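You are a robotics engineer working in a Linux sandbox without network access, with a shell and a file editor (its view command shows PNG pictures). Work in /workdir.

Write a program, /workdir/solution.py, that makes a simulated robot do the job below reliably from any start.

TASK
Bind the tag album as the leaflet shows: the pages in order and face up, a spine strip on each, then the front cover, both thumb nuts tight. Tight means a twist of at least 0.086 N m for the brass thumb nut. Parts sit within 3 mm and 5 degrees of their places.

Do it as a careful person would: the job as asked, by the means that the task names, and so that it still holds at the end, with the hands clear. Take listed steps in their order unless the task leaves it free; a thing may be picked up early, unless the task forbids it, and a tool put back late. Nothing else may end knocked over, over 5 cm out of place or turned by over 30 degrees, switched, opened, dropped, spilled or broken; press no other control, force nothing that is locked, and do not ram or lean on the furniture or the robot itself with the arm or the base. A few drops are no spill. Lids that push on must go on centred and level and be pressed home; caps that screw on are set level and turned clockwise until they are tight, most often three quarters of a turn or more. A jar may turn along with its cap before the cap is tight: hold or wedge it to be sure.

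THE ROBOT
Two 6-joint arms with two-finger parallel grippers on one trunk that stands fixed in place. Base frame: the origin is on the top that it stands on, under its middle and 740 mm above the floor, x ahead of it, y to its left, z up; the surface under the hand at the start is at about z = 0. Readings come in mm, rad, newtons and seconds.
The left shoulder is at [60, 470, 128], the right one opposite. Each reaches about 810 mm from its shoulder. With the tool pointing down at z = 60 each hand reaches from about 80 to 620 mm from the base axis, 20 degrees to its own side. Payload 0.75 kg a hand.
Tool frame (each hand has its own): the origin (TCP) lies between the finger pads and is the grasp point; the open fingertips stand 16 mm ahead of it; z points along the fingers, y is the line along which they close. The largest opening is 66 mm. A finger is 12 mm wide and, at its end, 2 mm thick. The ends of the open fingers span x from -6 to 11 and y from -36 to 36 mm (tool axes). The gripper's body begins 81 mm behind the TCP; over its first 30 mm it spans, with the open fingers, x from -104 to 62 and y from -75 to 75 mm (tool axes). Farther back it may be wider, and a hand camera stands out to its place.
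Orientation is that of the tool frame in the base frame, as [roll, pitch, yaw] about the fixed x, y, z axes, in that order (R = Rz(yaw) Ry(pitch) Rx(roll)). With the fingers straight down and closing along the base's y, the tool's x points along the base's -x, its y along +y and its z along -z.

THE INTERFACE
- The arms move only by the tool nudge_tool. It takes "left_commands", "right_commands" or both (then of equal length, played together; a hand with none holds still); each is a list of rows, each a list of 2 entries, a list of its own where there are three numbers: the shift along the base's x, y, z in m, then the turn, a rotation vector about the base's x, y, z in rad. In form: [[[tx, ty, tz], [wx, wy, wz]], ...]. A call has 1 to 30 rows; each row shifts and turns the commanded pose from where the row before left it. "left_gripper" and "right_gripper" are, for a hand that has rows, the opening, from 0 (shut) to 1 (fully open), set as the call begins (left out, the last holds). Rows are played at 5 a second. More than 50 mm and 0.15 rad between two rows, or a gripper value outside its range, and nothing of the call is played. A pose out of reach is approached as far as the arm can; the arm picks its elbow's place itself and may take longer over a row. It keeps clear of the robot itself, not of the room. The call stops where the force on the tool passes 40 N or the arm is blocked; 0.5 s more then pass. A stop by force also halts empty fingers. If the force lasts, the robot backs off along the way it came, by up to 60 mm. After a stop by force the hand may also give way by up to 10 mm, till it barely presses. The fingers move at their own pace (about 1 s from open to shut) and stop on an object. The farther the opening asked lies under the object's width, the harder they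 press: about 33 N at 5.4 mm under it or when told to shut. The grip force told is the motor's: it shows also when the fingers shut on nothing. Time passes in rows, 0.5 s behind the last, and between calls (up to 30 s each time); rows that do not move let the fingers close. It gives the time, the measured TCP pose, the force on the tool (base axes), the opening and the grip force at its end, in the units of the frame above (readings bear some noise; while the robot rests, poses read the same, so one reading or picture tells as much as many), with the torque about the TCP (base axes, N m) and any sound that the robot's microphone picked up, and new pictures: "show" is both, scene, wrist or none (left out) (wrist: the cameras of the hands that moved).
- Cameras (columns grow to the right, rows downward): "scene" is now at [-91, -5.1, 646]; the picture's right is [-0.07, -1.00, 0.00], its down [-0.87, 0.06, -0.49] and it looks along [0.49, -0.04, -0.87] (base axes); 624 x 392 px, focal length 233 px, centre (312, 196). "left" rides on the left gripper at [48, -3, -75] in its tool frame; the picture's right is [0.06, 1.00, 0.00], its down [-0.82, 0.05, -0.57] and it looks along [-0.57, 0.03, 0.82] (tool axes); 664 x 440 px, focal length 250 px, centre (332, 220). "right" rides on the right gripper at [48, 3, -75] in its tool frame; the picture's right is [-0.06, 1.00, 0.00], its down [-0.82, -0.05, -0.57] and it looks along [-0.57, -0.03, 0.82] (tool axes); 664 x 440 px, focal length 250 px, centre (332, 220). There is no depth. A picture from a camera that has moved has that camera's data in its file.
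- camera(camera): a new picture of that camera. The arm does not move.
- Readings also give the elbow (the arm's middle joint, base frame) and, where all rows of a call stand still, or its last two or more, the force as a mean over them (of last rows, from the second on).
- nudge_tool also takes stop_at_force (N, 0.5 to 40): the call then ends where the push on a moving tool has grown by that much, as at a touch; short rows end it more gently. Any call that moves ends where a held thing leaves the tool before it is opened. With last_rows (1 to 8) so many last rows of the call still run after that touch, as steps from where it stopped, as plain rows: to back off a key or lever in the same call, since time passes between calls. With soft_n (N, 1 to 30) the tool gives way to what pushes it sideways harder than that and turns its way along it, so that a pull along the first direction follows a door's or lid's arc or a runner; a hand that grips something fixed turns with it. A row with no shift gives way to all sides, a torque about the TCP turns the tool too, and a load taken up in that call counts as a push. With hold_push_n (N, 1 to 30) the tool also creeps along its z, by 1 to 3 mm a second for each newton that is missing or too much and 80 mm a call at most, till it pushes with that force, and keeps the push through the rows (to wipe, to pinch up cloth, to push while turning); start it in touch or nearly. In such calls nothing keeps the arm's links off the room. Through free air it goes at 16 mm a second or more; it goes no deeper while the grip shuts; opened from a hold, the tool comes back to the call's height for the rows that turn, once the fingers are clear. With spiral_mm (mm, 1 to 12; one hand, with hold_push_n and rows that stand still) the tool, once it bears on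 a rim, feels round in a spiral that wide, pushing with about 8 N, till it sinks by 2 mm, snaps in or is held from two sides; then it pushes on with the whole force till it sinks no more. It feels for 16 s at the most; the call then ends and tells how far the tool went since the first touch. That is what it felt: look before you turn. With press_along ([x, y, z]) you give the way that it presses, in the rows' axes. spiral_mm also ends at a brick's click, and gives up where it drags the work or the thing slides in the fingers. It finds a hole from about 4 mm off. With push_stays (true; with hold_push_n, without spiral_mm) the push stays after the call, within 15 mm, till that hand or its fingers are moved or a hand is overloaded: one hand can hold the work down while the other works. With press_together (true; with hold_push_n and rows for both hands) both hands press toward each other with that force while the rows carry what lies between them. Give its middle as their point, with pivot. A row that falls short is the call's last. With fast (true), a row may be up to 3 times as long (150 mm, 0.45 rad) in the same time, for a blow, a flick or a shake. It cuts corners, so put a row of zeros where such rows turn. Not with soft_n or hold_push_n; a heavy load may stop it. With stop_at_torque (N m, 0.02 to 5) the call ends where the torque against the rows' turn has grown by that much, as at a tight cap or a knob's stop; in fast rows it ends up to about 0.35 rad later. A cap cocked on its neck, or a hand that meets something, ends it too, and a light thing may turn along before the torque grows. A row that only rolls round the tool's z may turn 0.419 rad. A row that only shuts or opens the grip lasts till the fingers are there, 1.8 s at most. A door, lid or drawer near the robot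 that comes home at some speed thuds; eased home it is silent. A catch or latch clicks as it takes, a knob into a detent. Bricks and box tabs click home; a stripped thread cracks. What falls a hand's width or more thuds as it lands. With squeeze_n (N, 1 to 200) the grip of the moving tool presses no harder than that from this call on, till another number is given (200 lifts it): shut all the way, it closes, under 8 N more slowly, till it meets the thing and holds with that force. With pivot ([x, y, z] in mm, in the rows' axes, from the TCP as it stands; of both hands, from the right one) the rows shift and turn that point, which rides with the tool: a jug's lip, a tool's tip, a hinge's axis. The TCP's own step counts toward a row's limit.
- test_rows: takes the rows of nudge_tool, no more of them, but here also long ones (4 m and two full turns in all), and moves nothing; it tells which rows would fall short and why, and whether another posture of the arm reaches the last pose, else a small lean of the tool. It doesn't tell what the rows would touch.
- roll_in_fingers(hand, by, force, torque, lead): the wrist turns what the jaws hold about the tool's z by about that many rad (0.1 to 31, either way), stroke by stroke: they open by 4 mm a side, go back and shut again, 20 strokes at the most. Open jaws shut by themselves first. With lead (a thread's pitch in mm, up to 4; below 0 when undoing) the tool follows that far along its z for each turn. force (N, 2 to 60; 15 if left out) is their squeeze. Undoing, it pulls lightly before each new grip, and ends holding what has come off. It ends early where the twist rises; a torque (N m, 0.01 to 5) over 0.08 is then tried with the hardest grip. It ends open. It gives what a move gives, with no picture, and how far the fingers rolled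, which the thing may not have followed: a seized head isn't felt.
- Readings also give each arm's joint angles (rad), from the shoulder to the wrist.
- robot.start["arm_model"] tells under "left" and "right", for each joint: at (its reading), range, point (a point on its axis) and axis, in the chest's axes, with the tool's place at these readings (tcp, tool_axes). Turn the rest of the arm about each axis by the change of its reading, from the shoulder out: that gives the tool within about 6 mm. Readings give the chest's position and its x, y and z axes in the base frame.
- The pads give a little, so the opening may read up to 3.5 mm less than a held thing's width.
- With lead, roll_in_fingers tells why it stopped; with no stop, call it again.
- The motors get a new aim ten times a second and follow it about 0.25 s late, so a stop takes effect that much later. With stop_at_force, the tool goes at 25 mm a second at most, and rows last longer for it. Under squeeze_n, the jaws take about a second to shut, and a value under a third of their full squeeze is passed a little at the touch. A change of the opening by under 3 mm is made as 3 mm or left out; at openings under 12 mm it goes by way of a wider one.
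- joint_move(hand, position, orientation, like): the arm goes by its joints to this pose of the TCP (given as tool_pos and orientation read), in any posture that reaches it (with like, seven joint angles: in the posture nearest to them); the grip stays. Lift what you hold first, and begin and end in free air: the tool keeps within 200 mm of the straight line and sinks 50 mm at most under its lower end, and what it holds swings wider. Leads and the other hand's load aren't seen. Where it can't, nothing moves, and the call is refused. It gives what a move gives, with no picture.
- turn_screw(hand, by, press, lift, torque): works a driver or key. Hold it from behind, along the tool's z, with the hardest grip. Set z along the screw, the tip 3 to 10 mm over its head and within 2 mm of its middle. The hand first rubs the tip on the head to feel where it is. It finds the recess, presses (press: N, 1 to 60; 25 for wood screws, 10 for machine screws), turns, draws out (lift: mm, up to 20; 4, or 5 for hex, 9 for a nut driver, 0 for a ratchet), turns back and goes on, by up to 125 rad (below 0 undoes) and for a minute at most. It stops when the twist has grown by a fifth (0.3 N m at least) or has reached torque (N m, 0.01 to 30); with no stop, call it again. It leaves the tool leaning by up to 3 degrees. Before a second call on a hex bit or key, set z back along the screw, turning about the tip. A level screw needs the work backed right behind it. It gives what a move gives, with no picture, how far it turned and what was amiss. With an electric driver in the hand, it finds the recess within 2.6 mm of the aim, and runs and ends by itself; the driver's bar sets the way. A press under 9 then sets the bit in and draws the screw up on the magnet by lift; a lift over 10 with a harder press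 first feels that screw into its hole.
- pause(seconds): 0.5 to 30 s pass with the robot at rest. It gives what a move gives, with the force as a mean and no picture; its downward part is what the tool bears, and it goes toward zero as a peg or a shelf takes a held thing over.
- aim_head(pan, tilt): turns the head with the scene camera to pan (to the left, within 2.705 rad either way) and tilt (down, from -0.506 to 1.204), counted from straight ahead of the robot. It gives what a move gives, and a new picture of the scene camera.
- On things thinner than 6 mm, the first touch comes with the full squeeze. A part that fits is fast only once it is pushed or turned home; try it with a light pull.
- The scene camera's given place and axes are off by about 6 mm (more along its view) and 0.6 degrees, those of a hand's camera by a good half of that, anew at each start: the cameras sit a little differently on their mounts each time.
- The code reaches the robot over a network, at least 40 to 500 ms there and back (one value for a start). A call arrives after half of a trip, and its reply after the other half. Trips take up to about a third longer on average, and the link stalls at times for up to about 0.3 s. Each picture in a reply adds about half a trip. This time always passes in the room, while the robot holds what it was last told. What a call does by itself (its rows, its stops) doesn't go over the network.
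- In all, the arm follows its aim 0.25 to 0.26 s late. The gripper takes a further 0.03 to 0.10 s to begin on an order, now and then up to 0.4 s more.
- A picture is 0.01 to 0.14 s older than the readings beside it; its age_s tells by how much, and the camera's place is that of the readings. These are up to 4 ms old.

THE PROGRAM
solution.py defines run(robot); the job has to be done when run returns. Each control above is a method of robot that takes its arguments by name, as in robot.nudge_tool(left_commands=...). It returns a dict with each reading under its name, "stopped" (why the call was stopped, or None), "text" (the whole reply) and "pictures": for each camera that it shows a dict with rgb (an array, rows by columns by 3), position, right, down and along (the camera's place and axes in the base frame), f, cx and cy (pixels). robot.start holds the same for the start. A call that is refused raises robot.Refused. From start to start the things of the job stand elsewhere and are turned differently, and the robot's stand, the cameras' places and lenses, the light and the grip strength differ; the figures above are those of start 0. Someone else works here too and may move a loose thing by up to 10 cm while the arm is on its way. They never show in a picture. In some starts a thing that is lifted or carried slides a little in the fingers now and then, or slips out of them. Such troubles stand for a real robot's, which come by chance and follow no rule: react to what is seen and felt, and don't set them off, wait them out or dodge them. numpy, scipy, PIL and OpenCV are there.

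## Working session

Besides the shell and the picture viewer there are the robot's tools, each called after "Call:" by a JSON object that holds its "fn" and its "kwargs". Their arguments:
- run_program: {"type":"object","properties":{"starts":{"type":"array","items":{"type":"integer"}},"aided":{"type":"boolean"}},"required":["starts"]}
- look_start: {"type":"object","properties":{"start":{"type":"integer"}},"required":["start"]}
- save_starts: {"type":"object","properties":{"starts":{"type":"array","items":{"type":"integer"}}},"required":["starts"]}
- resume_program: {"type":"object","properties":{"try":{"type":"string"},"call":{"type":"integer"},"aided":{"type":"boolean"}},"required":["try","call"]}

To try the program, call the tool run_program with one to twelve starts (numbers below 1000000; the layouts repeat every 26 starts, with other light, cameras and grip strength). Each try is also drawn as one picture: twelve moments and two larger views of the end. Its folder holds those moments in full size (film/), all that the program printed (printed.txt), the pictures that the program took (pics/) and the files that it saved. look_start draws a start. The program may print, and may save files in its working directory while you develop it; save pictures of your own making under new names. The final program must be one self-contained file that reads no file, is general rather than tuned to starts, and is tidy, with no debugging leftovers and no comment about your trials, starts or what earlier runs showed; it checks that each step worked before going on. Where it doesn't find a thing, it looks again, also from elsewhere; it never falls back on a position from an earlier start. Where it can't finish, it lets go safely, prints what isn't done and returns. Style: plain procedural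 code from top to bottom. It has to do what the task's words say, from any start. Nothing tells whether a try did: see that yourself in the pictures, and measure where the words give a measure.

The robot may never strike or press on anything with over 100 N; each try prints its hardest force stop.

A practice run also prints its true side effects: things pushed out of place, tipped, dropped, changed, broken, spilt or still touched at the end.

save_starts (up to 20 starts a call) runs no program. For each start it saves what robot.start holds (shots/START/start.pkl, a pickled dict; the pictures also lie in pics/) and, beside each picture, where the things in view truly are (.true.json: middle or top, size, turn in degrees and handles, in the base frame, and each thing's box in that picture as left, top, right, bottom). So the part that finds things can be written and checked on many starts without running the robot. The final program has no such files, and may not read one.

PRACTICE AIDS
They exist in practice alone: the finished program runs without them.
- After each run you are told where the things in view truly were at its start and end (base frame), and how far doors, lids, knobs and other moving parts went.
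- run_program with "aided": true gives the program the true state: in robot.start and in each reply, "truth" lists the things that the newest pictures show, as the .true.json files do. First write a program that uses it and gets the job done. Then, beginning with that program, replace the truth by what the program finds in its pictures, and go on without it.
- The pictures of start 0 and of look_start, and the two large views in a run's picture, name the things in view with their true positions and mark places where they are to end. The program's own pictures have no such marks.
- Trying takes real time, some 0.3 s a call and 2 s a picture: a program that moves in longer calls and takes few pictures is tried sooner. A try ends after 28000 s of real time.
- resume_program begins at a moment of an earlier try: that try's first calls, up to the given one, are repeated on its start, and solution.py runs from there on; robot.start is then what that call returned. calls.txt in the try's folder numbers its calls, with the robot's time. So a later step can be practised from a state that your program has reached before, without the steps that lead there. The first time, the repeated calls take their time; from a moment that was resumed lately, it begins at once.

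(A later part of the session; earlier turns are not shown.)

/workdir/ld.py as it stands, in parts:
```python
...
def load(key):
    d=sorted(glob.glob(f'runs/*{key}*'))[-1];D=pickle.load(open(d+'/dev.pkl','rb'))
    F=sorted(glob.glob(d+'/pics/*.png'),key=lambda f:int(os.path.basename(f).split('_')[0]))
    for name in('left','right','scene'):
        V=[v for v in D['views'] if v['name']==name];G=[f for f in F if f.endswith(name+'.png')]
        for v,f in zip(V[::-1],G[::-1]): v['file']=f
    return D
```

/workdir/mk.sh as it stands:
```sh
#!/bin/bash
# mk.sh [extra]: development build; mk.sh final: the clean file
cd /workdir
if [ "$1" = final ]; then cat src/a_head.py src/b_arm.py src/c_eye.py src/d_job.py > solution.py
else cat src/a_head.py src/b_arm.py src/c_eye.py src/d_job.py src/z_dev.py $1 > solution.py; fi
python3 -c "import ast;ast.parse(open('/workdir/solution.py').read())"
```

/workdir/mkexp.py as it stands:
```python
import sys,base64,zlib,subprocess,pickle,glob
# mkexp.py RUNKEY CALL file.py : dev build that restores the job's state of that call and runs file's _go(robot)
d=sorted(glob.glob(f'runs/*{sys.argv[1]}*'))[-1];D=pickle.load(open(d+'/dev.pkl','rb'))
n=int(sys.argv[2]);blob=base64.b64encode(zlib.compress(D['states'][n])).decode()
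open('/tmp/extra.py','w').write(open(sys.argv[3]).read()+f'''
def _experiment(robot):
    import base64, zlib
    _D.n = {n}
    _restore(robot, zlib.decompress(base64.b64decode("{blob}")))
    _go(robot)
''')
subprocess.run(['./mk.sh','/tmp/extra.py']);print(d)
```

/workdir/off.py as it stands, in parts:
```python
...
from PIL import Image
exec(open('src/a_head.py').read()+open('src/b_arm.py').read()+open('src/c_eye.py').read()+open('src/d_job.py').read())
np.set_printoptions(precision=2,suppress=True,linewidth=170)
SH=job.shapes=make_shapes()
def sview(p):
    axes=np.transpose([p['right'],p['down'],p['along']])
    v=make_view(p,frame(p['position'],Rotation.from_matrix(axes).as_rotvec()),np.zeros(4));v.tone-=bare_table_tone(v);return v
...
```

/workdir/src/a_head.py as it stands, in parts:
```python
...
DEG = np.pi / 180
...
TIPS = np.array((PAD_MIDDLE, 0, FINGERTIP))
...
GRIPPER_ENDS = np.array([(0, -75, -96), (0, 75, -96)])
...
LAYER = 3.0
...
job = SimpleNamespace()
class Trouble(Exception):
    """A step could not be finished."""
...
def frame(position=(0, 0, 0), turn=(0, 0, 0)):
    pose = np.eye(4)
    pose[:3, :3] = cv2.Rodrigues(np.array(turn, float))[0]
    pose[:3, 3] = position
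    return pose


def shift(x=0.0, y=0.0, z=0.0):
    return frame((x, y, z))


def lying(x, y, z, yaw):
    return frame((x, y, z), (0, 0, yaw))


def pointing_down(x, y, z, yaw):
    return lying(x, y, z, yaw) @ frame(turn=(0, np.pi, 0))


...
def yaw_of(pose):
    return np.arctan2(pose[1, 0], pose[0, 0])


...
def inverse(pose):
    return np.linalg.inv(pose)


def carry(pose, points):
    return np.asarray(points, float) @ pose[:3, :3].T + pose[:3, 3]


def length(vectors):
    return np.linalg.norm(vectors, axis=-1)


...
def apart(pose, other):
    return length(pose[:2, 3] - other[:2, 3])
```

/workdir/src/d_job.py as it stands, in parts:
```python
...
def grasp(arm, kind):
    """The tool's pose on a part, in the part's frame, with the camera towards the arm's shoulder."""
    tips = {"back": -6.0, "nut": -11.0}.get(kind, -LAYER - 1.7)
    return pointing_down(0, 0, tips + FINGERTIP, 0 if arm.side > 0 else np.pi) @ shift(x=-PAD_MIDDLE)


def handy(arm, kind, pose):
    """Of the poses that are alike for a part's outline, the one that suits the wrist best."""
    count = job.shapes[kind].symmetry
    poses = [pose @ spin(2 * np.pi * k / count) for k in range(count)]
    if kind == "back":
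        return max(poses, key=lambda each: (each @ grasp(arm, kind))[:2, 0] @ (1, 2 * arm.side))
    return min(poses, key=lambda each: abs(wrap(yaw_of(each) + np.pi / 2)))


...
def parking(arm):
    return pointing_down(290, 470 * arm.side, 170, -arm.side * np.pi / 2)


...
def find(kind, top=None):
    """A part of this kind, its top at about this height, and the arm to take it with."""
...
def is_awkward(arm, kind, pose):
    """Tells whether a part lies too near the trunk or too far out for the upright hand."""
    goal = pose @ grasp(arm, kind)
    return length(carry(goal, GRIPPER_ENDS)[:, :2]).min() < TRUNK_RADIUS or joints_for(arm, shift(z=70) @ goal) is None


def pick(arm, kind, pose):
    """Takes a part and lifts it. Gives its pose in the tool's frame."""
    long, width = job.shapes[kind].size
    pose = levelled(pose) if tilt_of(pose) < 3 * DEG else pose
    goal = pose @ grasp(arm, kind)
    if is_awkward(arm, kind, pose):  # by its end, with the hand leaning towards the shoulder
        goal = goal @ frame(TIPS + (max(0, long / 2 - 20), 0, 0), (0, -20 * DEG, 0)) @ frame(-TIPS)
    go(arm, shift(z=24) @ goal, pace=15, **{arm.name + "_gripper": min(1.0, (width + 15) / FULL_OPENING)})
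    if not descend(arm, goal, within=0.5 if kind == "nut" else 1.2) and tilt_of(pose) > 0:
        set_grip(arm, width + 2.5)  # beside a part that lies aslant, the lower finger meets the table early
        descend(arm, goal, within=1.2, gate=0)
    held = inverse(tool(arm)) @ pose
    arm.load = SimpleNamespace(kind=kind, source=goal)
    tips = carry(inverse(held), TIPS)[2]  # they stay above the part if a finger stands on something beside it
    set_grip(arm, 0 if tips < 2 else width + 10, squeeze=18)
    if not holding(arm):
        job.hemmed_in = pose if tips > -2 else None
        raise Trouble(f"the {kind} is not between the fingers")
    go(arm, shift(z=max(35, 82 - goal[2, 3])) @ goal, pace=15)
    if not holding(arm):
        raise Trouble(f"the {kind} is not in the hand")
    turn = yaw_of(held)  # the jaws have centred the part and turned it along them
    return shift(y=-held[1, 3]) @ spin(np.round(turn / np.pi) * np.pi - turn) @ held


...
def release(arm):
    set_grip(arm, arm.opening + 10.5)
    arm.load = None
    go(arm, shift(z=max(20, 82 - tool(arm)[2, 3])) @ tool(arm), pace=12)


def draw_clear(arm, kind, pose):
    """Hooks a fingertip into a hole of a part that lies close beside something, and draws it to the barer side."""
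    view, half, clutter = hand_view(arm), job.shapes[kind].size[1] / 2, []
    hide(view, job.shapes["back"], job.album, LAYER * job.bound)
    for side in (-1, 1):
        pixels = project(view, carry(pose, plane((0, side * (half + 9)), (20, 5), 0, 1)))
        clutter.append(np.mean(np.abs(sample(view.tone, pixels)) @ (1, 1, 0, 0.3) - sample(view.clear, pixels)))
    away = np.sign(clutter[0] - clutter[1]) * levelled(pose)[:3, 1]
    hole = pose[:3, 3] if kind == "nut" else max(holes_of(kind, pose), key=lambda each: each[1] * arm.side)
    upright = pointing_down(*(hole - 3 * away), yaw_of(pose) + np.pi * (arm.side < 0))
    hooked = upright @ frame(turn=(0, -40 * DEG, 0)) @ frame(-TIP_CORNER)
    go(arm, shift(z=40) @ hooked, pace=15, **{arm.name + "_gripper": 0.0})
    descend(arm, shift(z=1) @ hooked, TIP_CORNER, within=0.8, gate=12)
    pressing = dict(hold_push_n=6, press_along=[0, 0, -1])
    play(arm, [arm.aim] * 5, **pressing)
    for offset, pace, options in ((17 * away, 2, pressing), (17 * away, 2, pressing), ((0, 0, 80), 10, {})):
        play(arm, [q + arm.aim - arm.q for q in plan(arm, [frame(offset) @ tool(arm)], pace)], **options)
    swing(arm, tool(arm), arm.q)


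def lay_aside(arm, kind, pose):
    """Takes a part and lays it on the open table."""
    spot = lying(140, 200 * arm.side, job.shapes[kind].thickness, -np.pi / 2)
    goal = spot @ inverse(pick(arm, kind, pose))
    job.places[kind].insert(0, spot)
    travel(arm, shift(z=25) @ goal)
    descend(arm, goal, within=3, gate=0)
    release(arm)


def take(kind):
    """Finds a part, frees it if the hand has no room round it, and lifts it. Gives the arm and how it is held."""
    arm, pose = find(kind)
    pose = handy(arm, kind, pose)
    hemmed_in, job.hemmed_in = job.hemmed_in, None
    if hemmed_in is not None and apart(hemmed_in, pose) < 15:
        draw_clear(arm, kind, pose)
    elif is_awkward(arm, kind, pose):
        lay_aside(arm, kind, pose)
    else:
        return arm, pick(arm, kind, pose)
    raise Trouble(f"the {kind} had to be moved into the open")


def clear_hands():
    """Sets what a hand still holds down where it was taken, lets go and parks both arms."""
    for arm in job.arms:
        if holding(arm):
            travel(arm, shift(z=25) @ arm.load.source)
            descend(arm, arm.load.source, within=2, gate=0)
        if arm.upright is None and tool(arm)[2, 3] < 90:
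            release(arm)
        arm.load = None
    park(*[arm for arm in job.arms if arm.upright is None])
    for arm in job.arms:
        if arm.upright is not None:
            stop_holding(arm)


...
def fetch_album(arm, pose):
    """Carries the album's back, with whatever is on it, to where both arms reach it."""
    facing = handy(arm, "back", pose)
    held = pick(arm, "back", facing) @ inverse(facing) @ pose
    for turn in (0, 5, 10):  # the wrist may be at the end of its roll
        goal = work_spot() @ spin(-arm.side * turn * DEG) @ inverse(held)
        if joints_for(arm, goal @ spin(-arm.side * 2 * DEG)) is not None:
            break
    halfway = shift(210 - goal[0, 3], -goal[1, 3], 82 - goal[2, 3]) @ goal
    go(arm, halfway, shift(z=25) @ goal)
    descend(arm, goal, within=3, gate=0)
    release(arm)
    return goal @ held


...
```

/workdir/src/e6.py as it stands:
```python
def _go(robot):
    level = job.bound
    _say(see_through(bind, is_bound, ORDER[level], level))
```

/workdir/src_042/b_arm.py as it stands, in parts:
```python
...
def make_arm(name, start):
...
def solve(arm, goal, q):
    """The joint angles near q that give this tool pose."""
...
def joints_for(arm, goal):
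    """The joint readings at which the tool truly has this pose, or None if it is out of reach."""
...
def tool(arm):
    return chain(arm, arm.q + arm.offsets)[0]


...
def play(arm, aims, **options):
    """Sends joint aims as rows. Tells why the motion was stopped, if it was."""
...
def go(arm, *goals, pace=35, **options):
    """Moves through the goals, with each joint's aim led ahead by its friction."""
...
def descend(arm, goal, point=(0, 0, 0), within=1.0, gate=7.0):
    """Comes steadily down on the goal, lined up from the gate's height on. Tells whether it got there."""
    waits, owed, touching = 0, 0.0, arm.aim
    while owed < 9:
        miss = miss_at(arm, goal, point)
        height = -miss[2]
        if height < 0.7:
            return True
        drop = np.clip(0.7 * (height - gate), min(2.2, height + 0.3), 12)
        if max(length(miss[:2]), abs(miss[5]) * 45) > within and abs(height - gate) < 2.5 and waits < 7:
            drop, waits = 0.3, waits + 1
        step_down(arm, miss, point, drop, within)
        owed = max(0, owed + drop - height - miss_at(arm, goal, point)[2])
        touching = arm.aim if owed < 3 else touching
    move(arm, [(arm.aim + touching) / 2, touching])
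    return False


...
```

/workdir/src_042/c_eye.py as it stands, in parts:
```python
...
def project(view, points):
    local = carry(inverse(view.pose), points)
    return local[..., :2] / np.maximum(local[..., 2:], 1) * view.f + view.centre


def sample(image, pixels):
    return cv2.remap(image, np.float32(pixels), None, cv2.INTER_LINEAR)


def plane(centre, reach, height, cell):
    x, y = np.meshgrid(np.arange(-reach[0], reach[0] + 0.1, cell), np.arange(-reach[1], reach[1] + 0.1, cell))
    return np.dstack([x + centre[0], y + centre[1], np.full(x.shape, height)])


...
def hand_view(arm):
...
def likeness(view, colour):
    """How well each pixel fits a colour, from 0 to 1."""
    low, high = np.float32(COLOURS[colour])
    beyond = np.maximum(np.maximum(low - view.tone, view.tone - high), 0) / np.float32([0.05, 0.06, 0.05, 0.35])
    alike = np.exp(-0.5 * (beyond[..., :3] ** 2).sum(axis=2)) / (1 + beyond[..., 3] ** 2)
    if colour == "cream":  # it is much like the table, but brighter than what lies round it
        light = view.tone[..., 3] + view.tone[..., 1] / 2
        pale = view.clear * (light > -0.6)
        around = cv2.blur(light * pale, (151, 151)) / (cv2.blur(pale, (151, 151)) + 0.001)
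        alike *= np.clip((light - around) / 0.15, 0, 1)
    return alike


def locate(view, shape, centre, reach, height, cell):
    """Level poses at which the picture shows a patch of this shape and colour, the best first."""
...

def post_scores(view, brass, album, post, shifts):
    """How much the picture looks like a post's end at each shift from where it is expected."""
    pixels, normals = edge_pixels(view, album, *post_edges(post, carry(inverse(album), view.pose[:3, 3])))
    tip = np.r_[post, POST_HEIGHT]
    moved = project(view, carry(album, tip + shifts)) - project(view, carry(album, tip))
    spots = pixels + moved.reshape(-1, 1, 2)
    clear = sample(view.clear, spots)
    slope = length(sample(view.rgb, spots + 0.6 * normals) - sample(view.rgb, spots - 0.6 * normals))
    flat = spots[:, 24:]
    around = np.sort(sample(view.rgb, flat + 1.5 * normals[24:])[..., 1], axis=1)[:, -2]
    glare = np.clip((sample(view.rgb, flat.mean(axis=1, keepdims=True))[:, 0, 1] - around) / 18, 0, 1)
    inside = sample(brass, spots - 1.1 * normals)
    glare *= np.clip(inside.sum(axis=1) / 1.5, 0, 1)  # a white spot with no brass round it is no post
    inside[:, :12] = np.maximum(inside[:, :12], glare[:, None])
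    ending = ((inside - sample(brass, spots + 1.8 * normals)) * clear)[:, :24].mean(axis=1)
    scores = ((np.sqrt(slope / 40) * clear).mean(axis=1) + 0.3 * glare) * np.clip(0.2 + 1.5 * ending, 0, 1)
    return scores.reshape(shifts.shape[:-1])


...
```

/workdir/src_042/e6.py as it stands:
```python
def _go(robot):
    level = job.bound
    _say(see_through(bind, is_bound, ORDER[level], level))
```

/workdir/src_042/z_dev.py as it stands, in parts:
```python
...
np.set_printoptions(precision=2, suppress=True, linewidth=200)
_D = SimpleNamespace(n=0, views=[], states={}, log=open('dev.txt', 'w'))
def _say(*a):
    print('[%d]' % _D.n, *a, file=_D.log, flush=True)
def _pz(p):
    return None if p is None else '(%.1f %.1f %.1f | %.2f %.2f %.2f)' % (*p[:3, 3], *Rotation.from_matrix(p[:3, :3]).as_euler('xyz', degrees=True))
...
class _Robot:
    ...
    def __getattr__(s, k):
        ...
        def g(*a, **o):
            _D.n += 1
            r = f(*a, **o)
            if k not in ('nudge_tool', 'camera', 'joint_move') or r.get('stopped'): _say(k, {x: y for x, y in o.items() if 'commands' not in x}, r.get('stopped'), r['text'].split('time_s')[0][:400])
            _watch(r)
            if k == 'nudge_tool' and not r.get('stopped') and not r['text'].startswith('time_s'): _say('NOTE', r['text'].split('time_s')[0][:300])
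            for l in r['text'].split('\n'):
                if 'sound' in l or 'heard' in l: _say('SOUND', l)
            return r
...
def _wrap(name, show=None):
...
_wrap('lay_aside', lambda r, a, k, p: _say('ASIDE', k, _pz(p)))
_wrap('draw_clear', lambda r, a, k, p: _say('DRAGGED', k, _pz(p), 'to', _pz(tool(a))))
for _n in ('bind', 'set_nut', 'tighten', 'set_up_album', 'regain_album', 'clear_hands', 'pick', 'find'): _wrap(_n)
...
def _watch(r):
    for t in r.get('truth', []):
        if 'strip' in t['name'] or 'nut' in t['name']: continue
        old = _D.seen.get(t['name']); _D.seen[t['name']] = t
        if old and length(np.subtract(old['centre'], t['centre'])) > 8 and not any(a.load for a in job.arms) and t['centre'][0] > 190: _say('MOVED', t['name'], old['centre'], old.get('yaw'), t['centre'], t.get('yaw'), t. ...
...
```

View /workdir/pics/m.png

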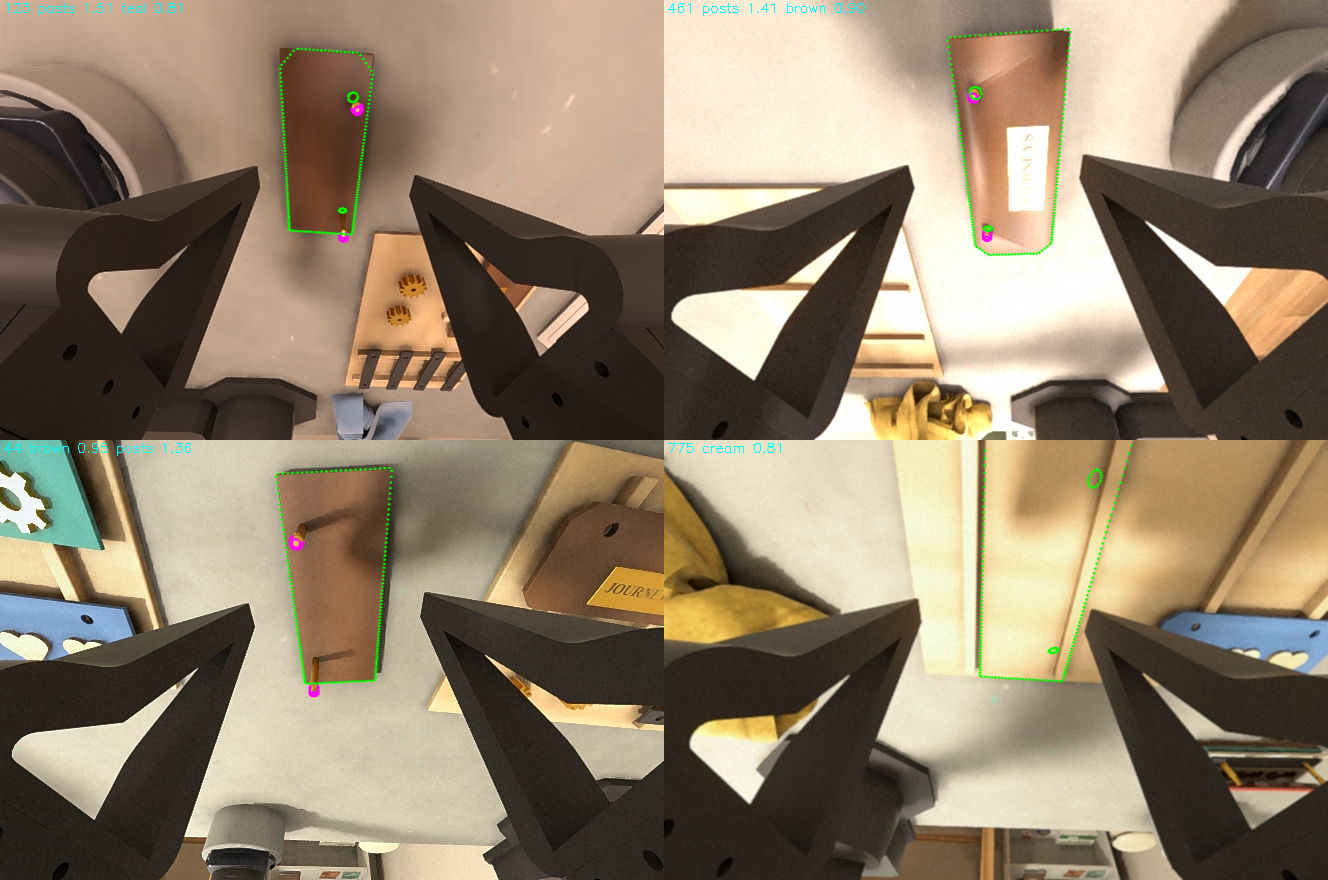

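```bash
cd /workdir; python3 - <<'E'
def rep(a,b):
    global s
    assert s.count(a)==1,(a,s.count(a));s=s.replace(a,b)
p='src/c_eye.py';s=open(p).read()
rep('''        pale = view.clear * (light > -0.6)
        around = cv2.blur(light * pale, (151, 151)) / (cv2.blur(pale, (151, 151)) + 0.001)
''','''        pale = view.clear * (light > -0.6)
        around = cv2.blur(light * pale, (151, 151)) / (cv2.blur(pale, (151, 151)) + 0.001)
        if view.pose[2, 3] > 400:  # from afar it is small enough to be told from its rim, also in a shadow
            around = cv2.erode(cv2.GaussianBlur(light, (0, 0), 1), np.ones((11, 11))) + 0.08
''')
rep('''def post_scores(''','''def pattern_strength(view, pose):
    """How sharply the ornaments or the label stand out that a page or the cover bears on its face."""
    pixels = project(view, carry(pose, plane((0, 0), (48, 12), 0, 1)))
    tone, clear = cv2.blur(sample(view.tone, pixels), (2, 2)), sample(view.clear, pixels) > 0.99
    steps = length(tone[3:, 3:] - tone[:-3, :-3]) * clear[3:, 3:] * clear[:-3, :-3]
    return np.percentile(steps, 98)


def post_scores(''')
open(p,'w').write(s)
E
sed -i 's/n,s=stat(hview(v),f\[.pose.\])/n,s=0,pattern_strength(hview(v),f["pose"])/' /tmp/pl.py; sed -i 's/^print(\[x for.*//; s/L\[:22\] if k==.red. else L\[:6\]/[x for x in L if x[0]<.1][-3:],[x for x in L if x[0]>=.1][:9]/' /tmp/pl.py; python3 /tmp/pl.py | cut -c1-520; cat > /tmp/c4.py <<'E'
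exec(open('off.py').read())
S=pickle.load(open('/tmp/cream.pkl','rb'))
for name,view,centre,reach,cell,t in S:
    if ' S' in name: print(name,[int(length(p[:2,3]-t[:2])) for p in locate(view,SH['cream page'],centre,reach,17,cell)])
for s in range(26):
    st=pickle.load(open(f'shots/{s}/start.pkl','rb'));view=sview(st['pictures']['scene'])
    J=json.load(open(glob.glob(f'shots/{s}/pics/*scene*.true.json')[0]));J=J if isinstance(J,list) else J.get('things',J)
    t=[t['centre'] for t in J if 'cream' in t['name']]
    if t: print(s,[int(length(p[:2,3]-t[0][:2])) for p in locate(view,SH['cream page'],(260,0),(180,540),17,3)],end=' ')
E
python3 /tmp/c4.py
```

```text
back 180 [(0.09, 0, 'start7', 178), (0.09, 0, 'start7', 193), (0.09, 0, 'start8', 62)] [(0.1, 0, 'start0', 62), (0.1, 0, 'start11', 26), (0.1, 0, 'start12', 33), (0.1, 0, 'start13', 66), (0.1, 0, 'start14', 81), (0.1, 0, 'start14', 85), (0.1, 0, 'start2', 26), (0.1, 0, 'start2', 50), (0.1, 0, 'start2', 58)] ... [(0.37, 0, 'start14', 28), (0.4, 0, 'start8', 16), (0.41, 0, 'start14', 44), (0.6, 0, 'start2', 16), (0.62, 0, 'start13', 16)] 

teal 40 [(0.08, 0, 'start10', 123)] [(0.77, 0, 'start0', 275), (0.9, 0, 'start11', 142), (0.98, 0, 'start2', 76), (0.98, 0, 'start6', 81), (1.04, 0, 'start1', 219), (1.04, 0, 'start10', 125), (1.04, 0, 'start14', 98), (1.05, 0, 'start1', 221), (1.05, 0, 'start7', 198)] ... [(1.17, 0, 'start7', 232), (1.19, 0, 'start10', 163), (1.22, 0, 'start1', 254), (1.25, 0, 'start13', 127), (1.28, 0, 'start23', 109)] 

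cream 56 [] [(0.18, 0, 'start14', 775), (0.61, 0, 'start14', 236), (0.79, 0, 'start1', 305), (0.8, 0, 'start8', 198), (0.82, 0, 'start14', 240), (0.82, 0, 'start6', 166), (0.83, 0, 'start4', 184), (0.84, 0, 'start2', 197), (0.84, 0, 'start4', 186)] ... [(1.1, 0, 'start13', 337), (1.1, 0, 'start13', 444), (1.11, 0, 'start13', 370), (1.12, 0, 'start13', 424), (1.13, 0, 'start13', 476)] 

red 72 [(0.09, 0, 'start14', 873), (0.09, 0, 'start14', 906), (0.09, 0, 'start14', 973)] [(0.1, 0, 'start14', 819), (0.1, 0, 'start14', 903), (0.13, 0, 'start14', 546), (0.82, 0, 'start14', 871), (0.82, 0, 'start7', 385), (0.82, 0, 'start7', 498), (0.83, 0, 'start7', 444), (0.83, 0, 'start7', 472), (0.84, 0, 'start7', 417)] ... [(1.31, 0, 'start11', 469), (1.31, 0, 'start2', 316), (1.33, 0, 'start8', 283), (1.34, 0, 'start23', 270), (1.34, 0, 'start7', 550)] 

blue 26 [] [(0.69, 0, 'start23', 313), (0.72, 0, 'start1', 470), (0.74, 0, 'start7', 598), (0.77, 0, 'start6', 329), (0.78, 0, 'start1', 472), (0.8, 0, 'start2', 400), (0.83, 0, 'start14', 1056), (0.83, 0, 'start4', 350), (0.83, 0, 'start8', 361)] ... [(0.9, 0, 'start2', 494), (0.9, 0, 'start2', 538), (0.91, 0, 'start7', 632), (0.92, 0, 'start23', 347), (0.94, 0, 'start8', 397)] 

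brown 76 [(0.06, 0, 'start6', 55)] [(0.19, 0, 'start4', 40), (0.26, 0, 'start6', 21), (0.3, 0, 'start4', 42), (0.35, 0, 'start6', 16), (0.65, 0, 'start4', 461), (0.82, 0, 'start4', 497), (0.84, 0, 'start0', 640), (0.84, 0, 'start23', 430), (0.85, 0, 'start23', 393)] ... [(1.19, 0, 'start2', 1166), (1.2, 0, 'start2', 1089), (1.2, 0, 'start23', 965), (1.21, 0, 'start0', 986), (1.22, 0, 'start6', 817)] 

045_start14 S184 [3, 165, 142, 186, 315, 323]
045_start23 S151 [13, 130, 138, 237, 196, 844]
041_start13 S170 [17, 472, 587, 173, 855, 455]
041_start13 S203 [13, 80, 330, 357, 519, 439]
033_start11 S209 [4, 167, 143, 573, 398, 155]
033_start10 S240 [3, 139, 585, 394, 402, 155]
032_start8 S165 [17, 162, 110, 324, 236, 118]
030_start7 S274 [14, 107, 114, 213, 486, 468]
030_start6 S163 [8, 143, 135, 107, 337, 565]
030_start4 S182 [5, 297, 190, 149, 142, 306]
030_start1 S303 [21, 197, 99, 149, 103, 727]
029_start0 S324 [9, 308, 147, 189, 273, 236]
029_start2 S165 [9, 143, 185, 738, 362, 174]
0 [262, 10, 360, 147, 206, 132] 1 [11, 154, 107, 356, 146, 426] 2 [4, 304, 199, 124, 344, 170] 3 [11, 251, 221, 295, 102, 367] 4 [4, 297, 188, 394, 159, 561] 5 [10, 261, 282, 169, 354, 141] 6 [6, 238, 148, 178, 378, 221] 7 [10, 278, 102, 370, 125, 160] 8 [4, 149, 269, 226, 376, 154] 9 [3, 265, 123, 176, 82, 172] 10 [2, 144, 394, 397, 138, 481] 11 [1, 144, 193, 122, 161, 113] 12 [8, 285, 253, 149, 274, 339] 13 [11, 313, 107, 91, 369, 242] 14 [8, 285, 166, 222, 199, 149] 15 [7, 151, 301, 176, 121, 173] 16 [10, 371, 164, 261, 233, 134] 17 [16, 225, 138, 210, 325, 375] 18 [5, 234, 224, 146, 375, 388] 19 [8, 235, 145, 193, 116, 138] 20 [10, 209, 221, 126, 310, 149] 21 [10, 241, 142, 145, 195, 109] 22 [7, 174, 335, 174, 248, 116] 23 [11, 133, 108, 339, 166, 407] 24 [10, 268, 131, 202, 222, 311] 25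 [4, 121, 365, 250, 170, 409] 
```

```bash
cd /workdir; python3 - <<'E'
def rep(a,b):
    global s
    assert s.count(a)==1,(a,s.count(a));s=s.replace(a,b)
p='src/c_eye.py';s=open(p).read()
rep('''def pattern_strength(view, pose):
    """How sharply the ornaments or the label stand out that a page or the cover bears on its face."""
''','''def is_face_down(view, pose):
    """Tells whether a page lacks the sharp outlines of its ornaments, or the cover those of its label."""
''')
rep("    return np.percentile(steps, 98)\n","    return np.percentile(steps, 98) < 0.35\n")
open(p,'w').write(s)
p='src/d_job.py';s=open(p).read()
rep('''    count = job.shapes[kind].symmetry
    poses''','''    count = max(2, job.shapes[kind].symmetry)
    poses''')
rep('''    goal = pose @ grasp(arm, kind)
    return length(carry(goal, GRIPPER_ENDS)''','''    goal = handy(arm, kind, pose) @ grasp(arm, kind)
    return length(carry(goal, GRIPPER_ENDS)''')
rep('''def pick(arm, kind, pose):''','''def pick(arm, kind, pose, by_end=False):''')
rep('''    goal = pose @ grasp(arm, kind)
    if is_awkward(arm, kind, pose):  # by its end, with the hand leaning towards the shoulder
''','''    goal = handy(arm, kind, pose) @ grasp(arm, kind)
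    if by_end or is_awkward(arm, kind, pose):  # with the hand leaning towards the shoulder
''')
rep('''    upright = pointing_down(*(hole - 3 * away), yaw_of(pose) + np.pi * (arm.side < 0))
''','''    upright = pointing_down(*(hole - 3 * away), yaw_of(handy(arm, kind, pose)) + np.pi * (arm.side < 0))
''')
rep('''def draw_clear(arm, kind, pose):''','''def draw_clear(arm, kind, pose, view):''')
rep('''    view, half, clutter = hand_view(arm), job.shapes[kind].size[1] / 2, []
''','''    half, clutter = job.shapes[kind].size[1] / 2, []
''')
rep('''def lay_aside(arm, kind, pose):
    """Takes a part and lays it on the open table."""
    spot = lying(140, 200 * arm.side, job.shapes[kind].thickness, -np.pi / 2)
    goal = spot @ inverse(pick(arm, kind, pose))
    job.places[kind].insert(0, spot)
''','''def open_spot(arm, kind):
    return lying(140, 230 * arm.side, job.shapes[kind].thickness, -np.pi / 2)


def lay_aside(arm, kind, pose):
    """Takes a part and lays it on the open table, the right way round."""
    goal = open_spot(arm, kind) @ inverse(pick(arm, kind, pose))
    job.places[kind].insert(0, open_spot(arm, kind))
''')
a=s.index('def take(kind)');b=s.index('def clear_hands')
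s=s[:a]+'''def turn_over(arm, kind, pose):
    """Takes a page by one end, stands it on the other and lays it over, swivelling between the fingers."""
    def swung(angle, lean, radius):
        over_foot = frame(turn=(0, angle * DEG, 0)) @ shift(x=radius) @ frame(turn=(0, (lean - angle) * DEG, 0))
        return foot @ over_foot @ frame(-TIPS)

    foot = open_spot(arm, kind) @ shift(-65 * arm.side, 0, -LAYER) @ pointing_down(0, 0, 0, np.pi * (arm.side < 0))
    pick(arm, kind, pose, by_end=True)
    job.places[kind].insert(0, open_spot(arm, kind))
    go(arm, swung(100, -20, 100), swung(82, 62, 135), pace=15)
    descend(arm, swung(82, 62, 95), TIPS, within=3, gate=0)
    radius = carry(tool(arm), TIPS)[2]
    go(arm, *[swung(angle, (180 - angle) * 0.7, radius) for angle in (100, 120, 140, 160, 177)], pace=6)
    release(arm)


def take(kind):
    """Finds a part, puts it right if it lies badly, and lifts it. Gives the arm and how it is held."""
    arm, pose = find(kind)
    view, is_page = hand_view(arm), job.shapes[kind].symmetry == 1
    hemmed_in, job.hemmed_in = job.hemmed_in, None
    if hemmed_in is not None and apart(hemmed_in, pose) < 15:
        draw_clear(arm, kind, pose, view)
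    elif is_page and is_face_down(view, pose):
        turn_over(arm, kind, pose)
    elif is_awkward(arm, kind, pose) or (is_page and np.sin(yaw_of(pose)) > 0):
        lay_aside(arm, kind, pose if is_page else handy(arm, kind, pose))
    else:
        return arm, pick(arm, kind, handy(arm, kind, pose))
    raise Trouble(f"the {kind} had to be laid better")


'''+s[b:]
rep('''    facing = handy(arm, "back", pose)
    held = pick(arm, "back", facing) @ inverse(facing) @ pose
''','''    held = pick(arm, "back", pose)
''')
open(p,'w').write(s)
p='src/z_dev.py';s=open(p).read()
rep("_wrap('draw_clear', lambda r, a, k, p:","_wrap('turn_over', lambda r, a, k, p: _say('TURNED', k, _pz(p)))\n_wrap('draw_clear', lambda r, a, k, p, v:")
rep("            _watch(r)\n","            _watch(r)\n            if r.get('time_s', 0) > _D.limit: raise RuntimeError('time limit')\n")
rep("log=open('dev.txt', 'w'))","log=open('dev.txt', 'w'), limit=2800)")
open(p,'w').write(s)
E
cat > /tmp/r4.py <<'E'
exec(open('off.py').read())
st=pickle.load(open(f'shots/12/start.pkl','rb'))
job.arms=[make_arm(n,st) for n in('left','right')]
for arm in job.arms:
    arm.q=solve(arm,parking(arm),arm.q);kind='red page'
    foot = open_spot(arm, kind) @ shift(-65 * arm.side, 0, -LAYER) @ pointing_down(0, 0, 0, np.pi * (arm.side < 0))
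    def swung(angle, lean, radius):
        over_foot = frame(turn=(0, angle * DEG, 0)) @ shift(x=radius) @ frame(turn=(0, (lean - angle) * DEG, 0))
        return foot @ over_foot @ frame(-TIPS)
    for a in [(100,-20,100),(82,62,135),(82,62,95),(82,62,110)]+[(x,(180-x)*.7,110) for x in (100,120,140,160,177)]:
        g=swung(*a);q=joints_for(arm,g);print(a,carry(g,TIPS),g[:3,2],q, solve(arm,g,arm.q) if q is None else '')
E
python3 /tmp/r4.py
```

```text
(100, -20, 100) [140.   277.64  98.48] [ 0.   -0.34 -0.94] [ 0.99 -0.66  2.57  0.23  0.95 -0.69] 
(82, 62, 135) [140.   313.79 133.69] [-0.    0.88 -0.47] [ 1.35  0.19  2.02 -0.22  2.   -0.2 ] 
(82, 62, 95) [140.   308.22  94.08] [-0.    0.88 -0.47] [ 1.35  0.29  2.03 -0.21  1.88 -0.17] 
(82, 62, 110) [140.   310.31 108.93] [-0.    0.88 -0.47] [ 1.35  0.25  2.03 -0.21  1.92 -0.18] 
(100, 56.0, 110) [140.   275.9  108.33] [-0.    0.83 -0.56] [ 1.36  0.27  1.92 -0.18  1.91 -0.18] 
(120, 42.0, 110) [140.   240.    95.26] [-0.    0.67 -0.74] [ 1.36  0.23  1.87 -0.14  1.76 -0.18] 
(140, 28.0, 110) [140.   210.74  70.71] [-0.    0.47 -0.88] [ 1.35  0.18  1.92 -0.1   1.52 -0.19] 
(160, 14.0, 110) [140.   191.63  37.62] [-0.    0.24 -0.97] [ 1.34  0.13  2.05 -0.06  1.2  -0.21] 
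(177, 2.0999999999999996, 110) [140.   185.15   5.76] [-0.    0.04 -1.  ] [ 1.31  0.08  2.22 -0.01  0.87 -0.26] 
(100, -20, 100) [ 140.   -277.64   98.48] [ 0.    0.34 -0.94] [ 0.99 -0.66  2.57  0.23  0.95 -0.69] 
(82, 62, 135) [ 140.   -313.79  133.69] [-0.   -0.88 -0.47] [ 1.35  0.19  2.01 -0.22  2.   -0.2 ] 
(82, 62, 95) [ 140.   -308.22   94.08] [-0.   -0.88 -0.47] [ 1.35  0.29  2.03 -0.21  1.88 -0.17] 
(82, 62, 110) [ 140.   -310.31  108.93] [-0.   -0.88 -0.47] [ 1.35  0.26  2.03 -0.21  1.93 -0.18] 
(100, 56.0, 110) [ 140.   -275.9   108.33] [-0.   -0.83 -0.56] [ 1.36  0.28  1.91 -0.18  1.91 -0.18] 
(120, 42.0, 110) [ 140.   -240.     95.26] [-0.   -0.67 -0.74] [ 1.36  0.23  1.87 -0.14  1.76 -0.18] 
(140, 28.0, 110) [ 140.   -210.74   70.71] [-0.   -0.47 -0.88] [ 1.35  0.18  1.92 -0.1   1.52 -0.19] 
(160, 14.0, 110) [ 140.   -191.63   37.62] [-0.   -0.24 -0.97] [ 1.34  0.13  2.05 -0.06  1.2  -0.21] 
(177, 2.0999999999999996, 110) [ 140.   -185.15    5.76] [-0.   -0.04 -1.  ] [ 1.31  0.08  2.22 -0.01  0.87 -0.26] 
```

```bash
cd /workdir; python3 mkexp.py 045_start14 356 src/e6.py
```

```text
runs/045_start14
```

Call:
{"fn": "resume_program", "kwargs": {"try": "runs/045_start14", "call": 356, "aided": true}}

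```text
start 14: the program ran to its end; ended at 1242 s after 308 calls; force stops 10, the hardest at 46 N; side effects: none; picture: runs/046_start14/film.png
truly, at the start (base frame, mm): album back with two posts middle [346.0, -69.0, 23.0], turned 10.0 degrees; black spine strip middle [282.0, -400.0, 16.0], turned -90.0 degrees; teal tag page middle [388.0, 116.0, 17.0], turned -91.0 degrees; black spine strip middle [324.0, -400.0, 16.0], turned -90.0 degrees; cream tag page middle [304.0, 277.0, 17.0], turned -91.0 degrees; black spine strip middle [366.0, -400.0, 16.0], turned -90.0 degrees; red tag page middle [390.0, 276.0, 17.0], turned -91.0 degrees; black spine strip middle [408.0, -400.0, 16.0], turned -90.0 degrees; blue tag page middle [302.0, 117.0, 17.0], turned -91.0 degrees; album front cover middle [388.0, -240.0, 16.0], turned -90.0 degrees; brass thumb nut middle [290.0, -216.0, 13.0], turned -4.0 degrees; brass thumb nut middle [297.0, -272.0, 13.0], turned -90.0 degrees; album parts board middle [345.0, -320.0, 7.0], turned -90.0 degrees; tag page board middle [346.0, 197.0, 7.0], turned -91.0 degrees; tag album leaflet middle [628.0, -13.0, 133.0], turned -92.0 degrees; napkin middle [300.0, -603.0, 20.0], its own corners [[291.0, -515.0, 1.0], [277.0, -585.0, 6.0], [290.0, -707.0, 1.0], [381.0, -544.0, 1.0]], 24% lying open
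truly, at the end (base frame, mm): album back with two posts middle [153.0, 10.0, 23.0], turned -88.0 degrees; black spine strip middle [282.0, -400.0, 16.0], turned -90.0 degrees; teal tag page middle [153.0, 11.0, 12.0], turned -89.0 degrees; cream tag page middle [154.0, 10.0, 18.0], turned -88.0 degrees; black spine strip middle [170.0, 10.0, 19.0], turned -88.0 degrees; red tag page middle [139.0, 237.0, 3.0], turned -90.0 degrees; black spine strip middle [408.0, -400.0, 16.0], turned -90.0 degrees; blue tag page middle [302.0, 117.0, 17.0], turned -91.0 degrees; album front cover middle [388.0, -240.0, 16.0], turned -90.0 degrees; brass thumb nut middle [290.0, -216.0, 13.0], turned -4.0 degrees; brass thumb nut middle [297.0, -272.0, 13.0], turned -90.0 degrees; napkin middle [300.0, -603.0, 20.0], its own corners [[291.0, -515.0, 1.0], [277.0, -585.0, 6.0], [290.0, -707.0, 1.0], [381.0, -544.0, 1.0]], 24% lying open; tag page board middle [346.0, 197.0, 7.0], turned -91.0 degrees; album parts board middle [345.0, -320.0, 7.0], turned -90.0 degrees; rumpled yellow t-shirt middle [290.0, 524.0, 28.0], its own corners (two of the hem, then the upper outer ends) [[227.0, 542.0, 2.0], [256.0, 455.0, 2.0], [286.0, 428.0, 1.0], [246.0, 606.0, 1.0]], the middle of its top edge [389.0, 503.0, 2.0], 20% lying open; red ribbon reel middle [625.0, -500.0, 12.0], turned -90.0 degrees
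trying again: the left arm was stopped: stopped in row 2 (left hand): the force on the tool passed its limit at 45 N (the readings are from after the stop); the commanded pose is now the measured one
trying again: the left arm was stopped: stopped in row 9 (left hand): the held thing left the tool; the commanded pose is now the measured one
trying again: the red page had to be laid better
trying again: the left arm was stopped: stopped in row 2 (left hand): the force on the tool passed its limit at 42 N (the readings are from after the stop); the commanded pose is now the measured one
trying again: the left arm was stopped: stopped in row 2 (left hand): the force on the tool passed its limit at 42 N (the readings are from after the stop); the commanded pose is now the measured one
trying again: the left arm was stopped: stopped in row 2 (left hand): the force on the tool passed its limit at 46 N (the readings are from after the stop); the commanded pose is now the measured one
trying again: the left arm was stopped: stopped in row 2 (left hand): the force on the tool passed its limit at 46 N (the readings are from after the stop); the commanded pose is now the measured one
trying again: the left arm was stopped: stopped in row 2 (left hand): the force on the tool passed its limit at 45 N (the readings are from after the stop); the commanded pose is now the measured one
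trying again: the left arm was stopped: stopped in row 2 (left hand): the force on the tool passed its limit at 45 N (the readings are from after the stop); the commanded pose is now the measured one
trying again: the left arm was stopped: stopped in row 2 (left hand): the force on the tool passed its limit at 46 N (the readings are from after the stop); the commanded pose is now the measured one
trying again: the left arm was stopped: stopped in row 2 (left hand): the force on the tool passed its limit at 44 N (the readings are from after the stop); the commanded pose is now the measured one
trying again: the left arm was stopped: stopped in row 2 (left hand): the force on the tool passed its limit at 42 N (the readings are from after the stop); the commanded pose is now the measured one
```

```bash
cd /workdir; grep -v "  fit \|  posts\|\] \(go\|bind\|step_down\|descend\) TROUBLE" runs/046_start14/dev.txt | cut -c1-170 | head -60
```

```text
[356] == bind [red page 4]
[362] survey red page [(212, 156)]
[364]   measure red page [(213.6 162.3 6.9 | 1.03 -0.34 85.90) 0.86]
[379]   descend False z 18.3 [-0.32  0.02 -1.16] [ 0.15  0.01 -0.82] F [-1.3, 0.4, 4.5]
[392] nudge_tool {} stopped in row 2 (left hand): the force on the tool passed its limit at 45 N (the readings are from after the stop); the commanded pose is now the mea
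[392] pick TROUBLE the left arm was stopped: stopped in row 2 (left hand): the force on the tool passed its limit at 45 N (the readings are from after the stop); the comm
[392] turn_over TROUBLE the left arm was stopped: stopped in row 2 (left hand): the force on the tool passed its limit at 45 N (the readings are from after the stop); the
[395] == regain_album []
[400] CHECK ('red page', 4) False (152.2 10.8 9.0 | 0.00 0.00 -87.93)
[400] == bind [red page 4]
[402]   measure red page [(213.5 162.3 6.8 | 1.04 -0.36 85.99) 0.86]
[418]   descend False z 18.1 [-0.63 -0.67 -1.07] [ 0.24 -0.21 -1.05] F [-1.0, 1.1, 3.7]
[419]    before grip red tag page [212.0, 164.0, 3.0] -94.0 (217.5 210.5 19.2 | -179.79 20.25 87.11)
[420]    opening 53.5
[428]   descend True z 98.9 [ 0.37 -0.72  2.21] [ 0.75 -0.35 -0.16] F [-1.3, -0.2, 12.9]
[430] nudge_tool {} stopped in row 9 (left hand): the held thing left the tool; the commanded pose is now the measured one 
[430] turn_over TROUBLE the left arm was stopped: stopped in row 9 (left hand): the held thing left the tool; the commanded pose is now the measured one
[433] == regain_album []
[437] CHECK ('red page', 4) False (151.9 10.5 9.0 | 0.00 0.00 -88.36)
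[437] == bind [red page 4]
[439]   measure red page [(144.7 171.1 3.3 | 0.18 0.08 116.66) 0.95]
[441]   measure red page [(143.8 171.4 3.7 | 0.46 0.08 116.74) 0.93]
[453]   descend False z 15.0 [ 0.98 -0.71 -1.89] [ 0.15 -0.01 -0.05] F [-0.2, -1.2, 7.8]
[454]    before grip red tag page [143.0, 173.0, 3.0] 117.0 (144.1 169.5 16.9 | -179.81 0.13 116.79)
[455]    opening 53.1
[469]   descend False z 16.2 [-0.53 -2.84 -1.76] [-0.5  -0.3   0.22] F [0.5, -3.4, -2.4]
[471] ASIDE red page (143.8 171.4 3.7 | 0.46 0.08 116.74)
[476] == regain_album []
[481] CHECK ('red page', 4) False (152.3 10.7 9.0 | 0.00 0.00 -87.87)
[481] == bind [red page 4]
[483]   measure red page [(140.9 236.0 3.8 | 0.04 0.10 -90.26) 0.94]
[493] nudge_tool {} stopped in row 2 (left hand): the force on the tool passed its limit at 42 N (the readings are from after the stop); the commanded pose is now the mea
[493] pick TROUBLE the left arm was stopped: stopped in row 2 (left hand): the force on the tool passed its limit at 42 N (the readings are from after the stop); the comm
[496] == regain_album []
[501] CHECK ('red page', 4) False (152.4 10.4 9.0 | 0.00 0.00 -87.85)
[501] == bind [red page 4]
[503]   measure red page [(140.8 236.1 3.8 | 0.54 0.16 -90.21) 0.94]
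[514] nudge_tool {} stopped in row 2 (left hand): the force on the tool passed its limit at 42 N (the readings are from after the stop); the commanded pose is now the mea
[514] pick TROUBLE the left arm was stopped: stopped in row 2 (left hand): the force on the tool passed its limit at 42 N (the readings are from after the stop); the comm
[517] == regain_album []
[521] CHECK ('red page', 4) False (152.3 10.7 9.0 | 0.00 0.00 -88.18)
[521] == bind [red page 4]
[523]   measure red page [(140.8 236.0 4.0 | 0.46 -0.04 -90.18) 0.94]
[534] nudge_tool {} stopped in row 2 (left hand): the force on the tool passed its limit at 46 N (the readings are from after the stop); the commanded pose is now the mea
[534] pick TROUBLE the left arm was stopped: stopped in row 2 (left hand): the force on the tool passed its limit at 46 N (the readings are from after the stop); the comm
[537] == regain_album []
[542] CHECK ('red page', 4) False (152.0 10.6 9.0 | 0.00 0.00 -87.96)
[542] == bind [red page 4]
[544]   measure red page [(141.1 236.0 3.9 | 0.76 0.06 -90.24) 0.93]
[556] nudge_tool {} stopped in row 2 (left hand): the force on the tool passed its limit at 46 N (the readings are from after the stop); the commanded pose is now the mea
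[556] pick TROUBLE the left arm was stopped: stopped in row 2 (left hand): the force on the tool passed its limit at 46 N (the readings are from after the stop); the comm
[559] == regain_album []
[564] CHECK ('red page', 4) False (152.1 10.6 9.0 | 0.00 0.00 -87.75)
[564] == bind [red page 4]
[566]   measure red page [(141.0 236.1 3.8 | 0.69 0.03 -90.13) 0.94]
[580] nudge_tool {} stopped in row 2 (left hand): the force on the tool passed its limit at 45 N (the readings are from after the stop); the commanded pose is now the mea
[580] pick TROUBLE the left arm was stopped: stopped in row 2 (left hand): the force on the tool passed its limit at 45 N (the readings are from after the stop); the comm
[583] == regain_album []
[587] CHECK ('red page', 4) False (152.3 10.2 9.0 | 0.00 0.00 -87.90)
[587] == bind [red page 4]
```

```bash
cd /workdir; python3 - <<'E'
import re,glob,numpy as np
for flag in('True','False'):
    F=[]
    for f in glob.glob('runs/0[34]*/dev.txt'):
        for l in open(f):
            m=re.search(r'descend '+flag+r' z (\S+) .* F \[(\S+), (\S+), (\S+)\]',l)
            if m: F.append([float(x) for x in m.groups()])
    F=np.array(F);print(flag,len(F))
    for lo,hi in((0,22),(22,35),(35,58),(58,200)):
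        z=F[(F[:,0]>=lo)&(F[:,0]<hi),3]
        if len(z): print(lo,hi,len(z),np.percentile(z,[0,10,50,90,99,100]).round(1))
E
python3 - <<'E'
import pickle,numpy as np
np.set_printoptions(precision=2,suppress=True,linewidth=170)
D=pickle.load(open('/workdir/runs/046_start14/dev.pkl','rb'))
for s in D['steps']:
    if 484<s['n']<494 or 420<s['n']<430: print(s['n'],round(s['drop'],1),round(s['z'],1),s['miss'][:3],(s['aim']-s['q'])*1000)
E
grep -n "^4[23][0-9] " runs/046_start14/calls.txt | cut -c1-200 | head -20; ls runs/046_start14/film | head -20
```

```text
True 434
0 22 39 [-0.7 -0.1  2.   4.6  9.8 10.2]
22 35 126 [-0.5  0.9  2.   2.9  6.   6.5]
35 58 144 [-1.6  0.6  1.9  3.8  9.5 12. ]
58 200 125 [-2.1 -0.3  1.5  2.5 10.6 12.9]
False 142
0 22 46 [-2.4  2.6  5.8 12.  14.1 14.2]
22 35 35 [-2.7 -1.7  4.1 10.3 12.5 12.7]
35 58 54 [-3.3 -1.5  0.2  4.6  7.3  7.3]
58 200 7 [-1.9 -1.3  0.   2.6  4.   4.2]
424 12.0 129.0 [ -4.83  -3.1  -41.63] [ 5.83  0.63 20.8  17.02 -6.06 15.62]
425 12.0 117.4 [ -0.6   -0.92 -30.07] [  5.32   0.91  18.88  15.35 -13.95  14.36]
426 12.0 108.4 [  0.13  -1.85 -18.55] [  2.37   8.91  17.98  14.8  -33.5   17.43]
427 6.7 100.9 [ 1.11 -2.67 -9.51] [  2.09   9.82  14.39  14.33 -30.82  14.6 ]
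428 2.2 96.9 [ 1.02 -1.83 -1.99] [  1.97  11.46  13.95  15.52 -30.1   17.01]
486 9.4 26.5 [  0.48  -4.57 -20.47] [-2.84  5.37 10.3   3.96 -8.6  -0.62]
487 3.1 23.6 [  0.13  -1.44 -11.41] [-2.62  6.99  9.2   1.96 -9.58 -0.95]
488 2.2 20.8 [ 0.24 -1.03 -8.5 ] [-2.87  3.65 10.21 -0.55 -5.72 -0.37]
489 2.2 18.3 [ 0.16  0.47 -5.68] [-2.18  4.95  7.15 -0.56 -2.8   2.36]
490 2.2 17.3 [ 0.25 -0.32 -3.16] [-2.21  7.53  9.73 -0.54 -9.13  2.31]
491 2.2 17.3 [ 0.15 -0.02 -2.15] [ -1.83  13.95  12.57  -0.47 -18.61   2.6 ]
492 2.2 17.2 [ 0.05 -0.02 -2.15] [ -2.97  20.49  14.8    2.22 -26.79  -0.49]
420:420 802.0 s nudge_tool
421:421 804.2 s nudge_tool
422:422 811.0 s nudge_tool
423:423 813.1 s nudge_tool
424:424 814.7 s nudge_tool
425:425 816.2 s nudge_tool
426:426 817.8 s nudge_tool
427:427 819.0 s nudge_tool
428:428 820.0 s nudge_tool
429:429 826.5 s nudge_tool
430:430 829.0 s nudge_tool
431:431 830.6 s nudge_tool
432:432 832.5 s nudge_tool
433:433 837.9 s nudge_tool
434:434 844.5 s nudge_tool
435:435 845.3 s nudge_tool
436:436 846.6 s nudge_tool
437:437 847.4 s nudge_tool
438:438 851.2 s nudge_tool
439:439 852.0 s nudge_tool
00_0s.png
01_47s.png
02_87s.png
03_135s.png
04_198s.png
05_285s.png
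06_447s.png
07_621s.png
08_797s.png
09_938s.png
10_1104s.png
11_1242s.png
```

```bash
cd /workdir; python3 - <<'E'
def rep(a,b):
    global s
    assert s.count(a)==1,(a,s.count(a));s=s.replace(a,b)
p='src/b_arm.py';s=open(p).read()
rep('''    waits, owed, touching = 0, 0.0, arm.aim
    while owed < 9:
''','''    waits, owed, push, touching = 0, 0.0, 0.0, arm.aim
    while owed < 9 and push < 13:
''')
rep('''        touching = arm.aim if owed < 3 else touching
''','''        push = job.reply[arm.name + "_ft_force"][2] * (owed > 1)
        touching = arm.aim if owed < 3 and push < 13 else touching
''')
open(p,'w').write(s)
E
cat > src/e8.py <<'E'
def _go(robot):
    kind = 'red page'
    def rep(label):
        play(arm, [arm.aim], show='both')
        t = [t for t in job.reply['truth'] if 'red tag' in t['name']]
        _say(label, 'tips', carry(tool(arm), TIPS), 'F', job.reply[arm.name + '_ft_force'], arm.opening, t and (t[0]['centre'], t[0]['yaw'], t[0]['tilt']))
    def swung(angle, lean, radius):
        over_foot = frame(turn=(0, angle * DEG, 0)) @ shift(x=radius) @ frame(turn=(0, (lean - angle) * DEG, 0))
        return foot @ over_foot @ frame(-TIPS)
    arm, pose = find(kind)
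    foot = open_spot(arm, kind) @ shift(-65 * arm.side, 0, -LAYER) @ pointing_down(0, 0, 0, np.pi * (arm.side < 0))
    pick(arm, kind, pose, by_end=True); rep('picked')
    go(arm, swung(100, -20, 100), swung(82, 62, 135), pace=15); rep('raised')
    for r in (122, 116, 112, 108):
        descend(arm, swung(82, 62, r), TIPS, within=3, gate=0); rep(r)
    for angle in (90, 100, 110, 120, 130, 140, 160, 177):
        go(arm, swung(angle, min(62, (180 - angle) * 0.7), 107), pace=6); rep(angle)
    release(arm); rep('end')
E
python3 mkexp.py 045_start14 356 src/e8.py
```

```text
runs/045_start14
```

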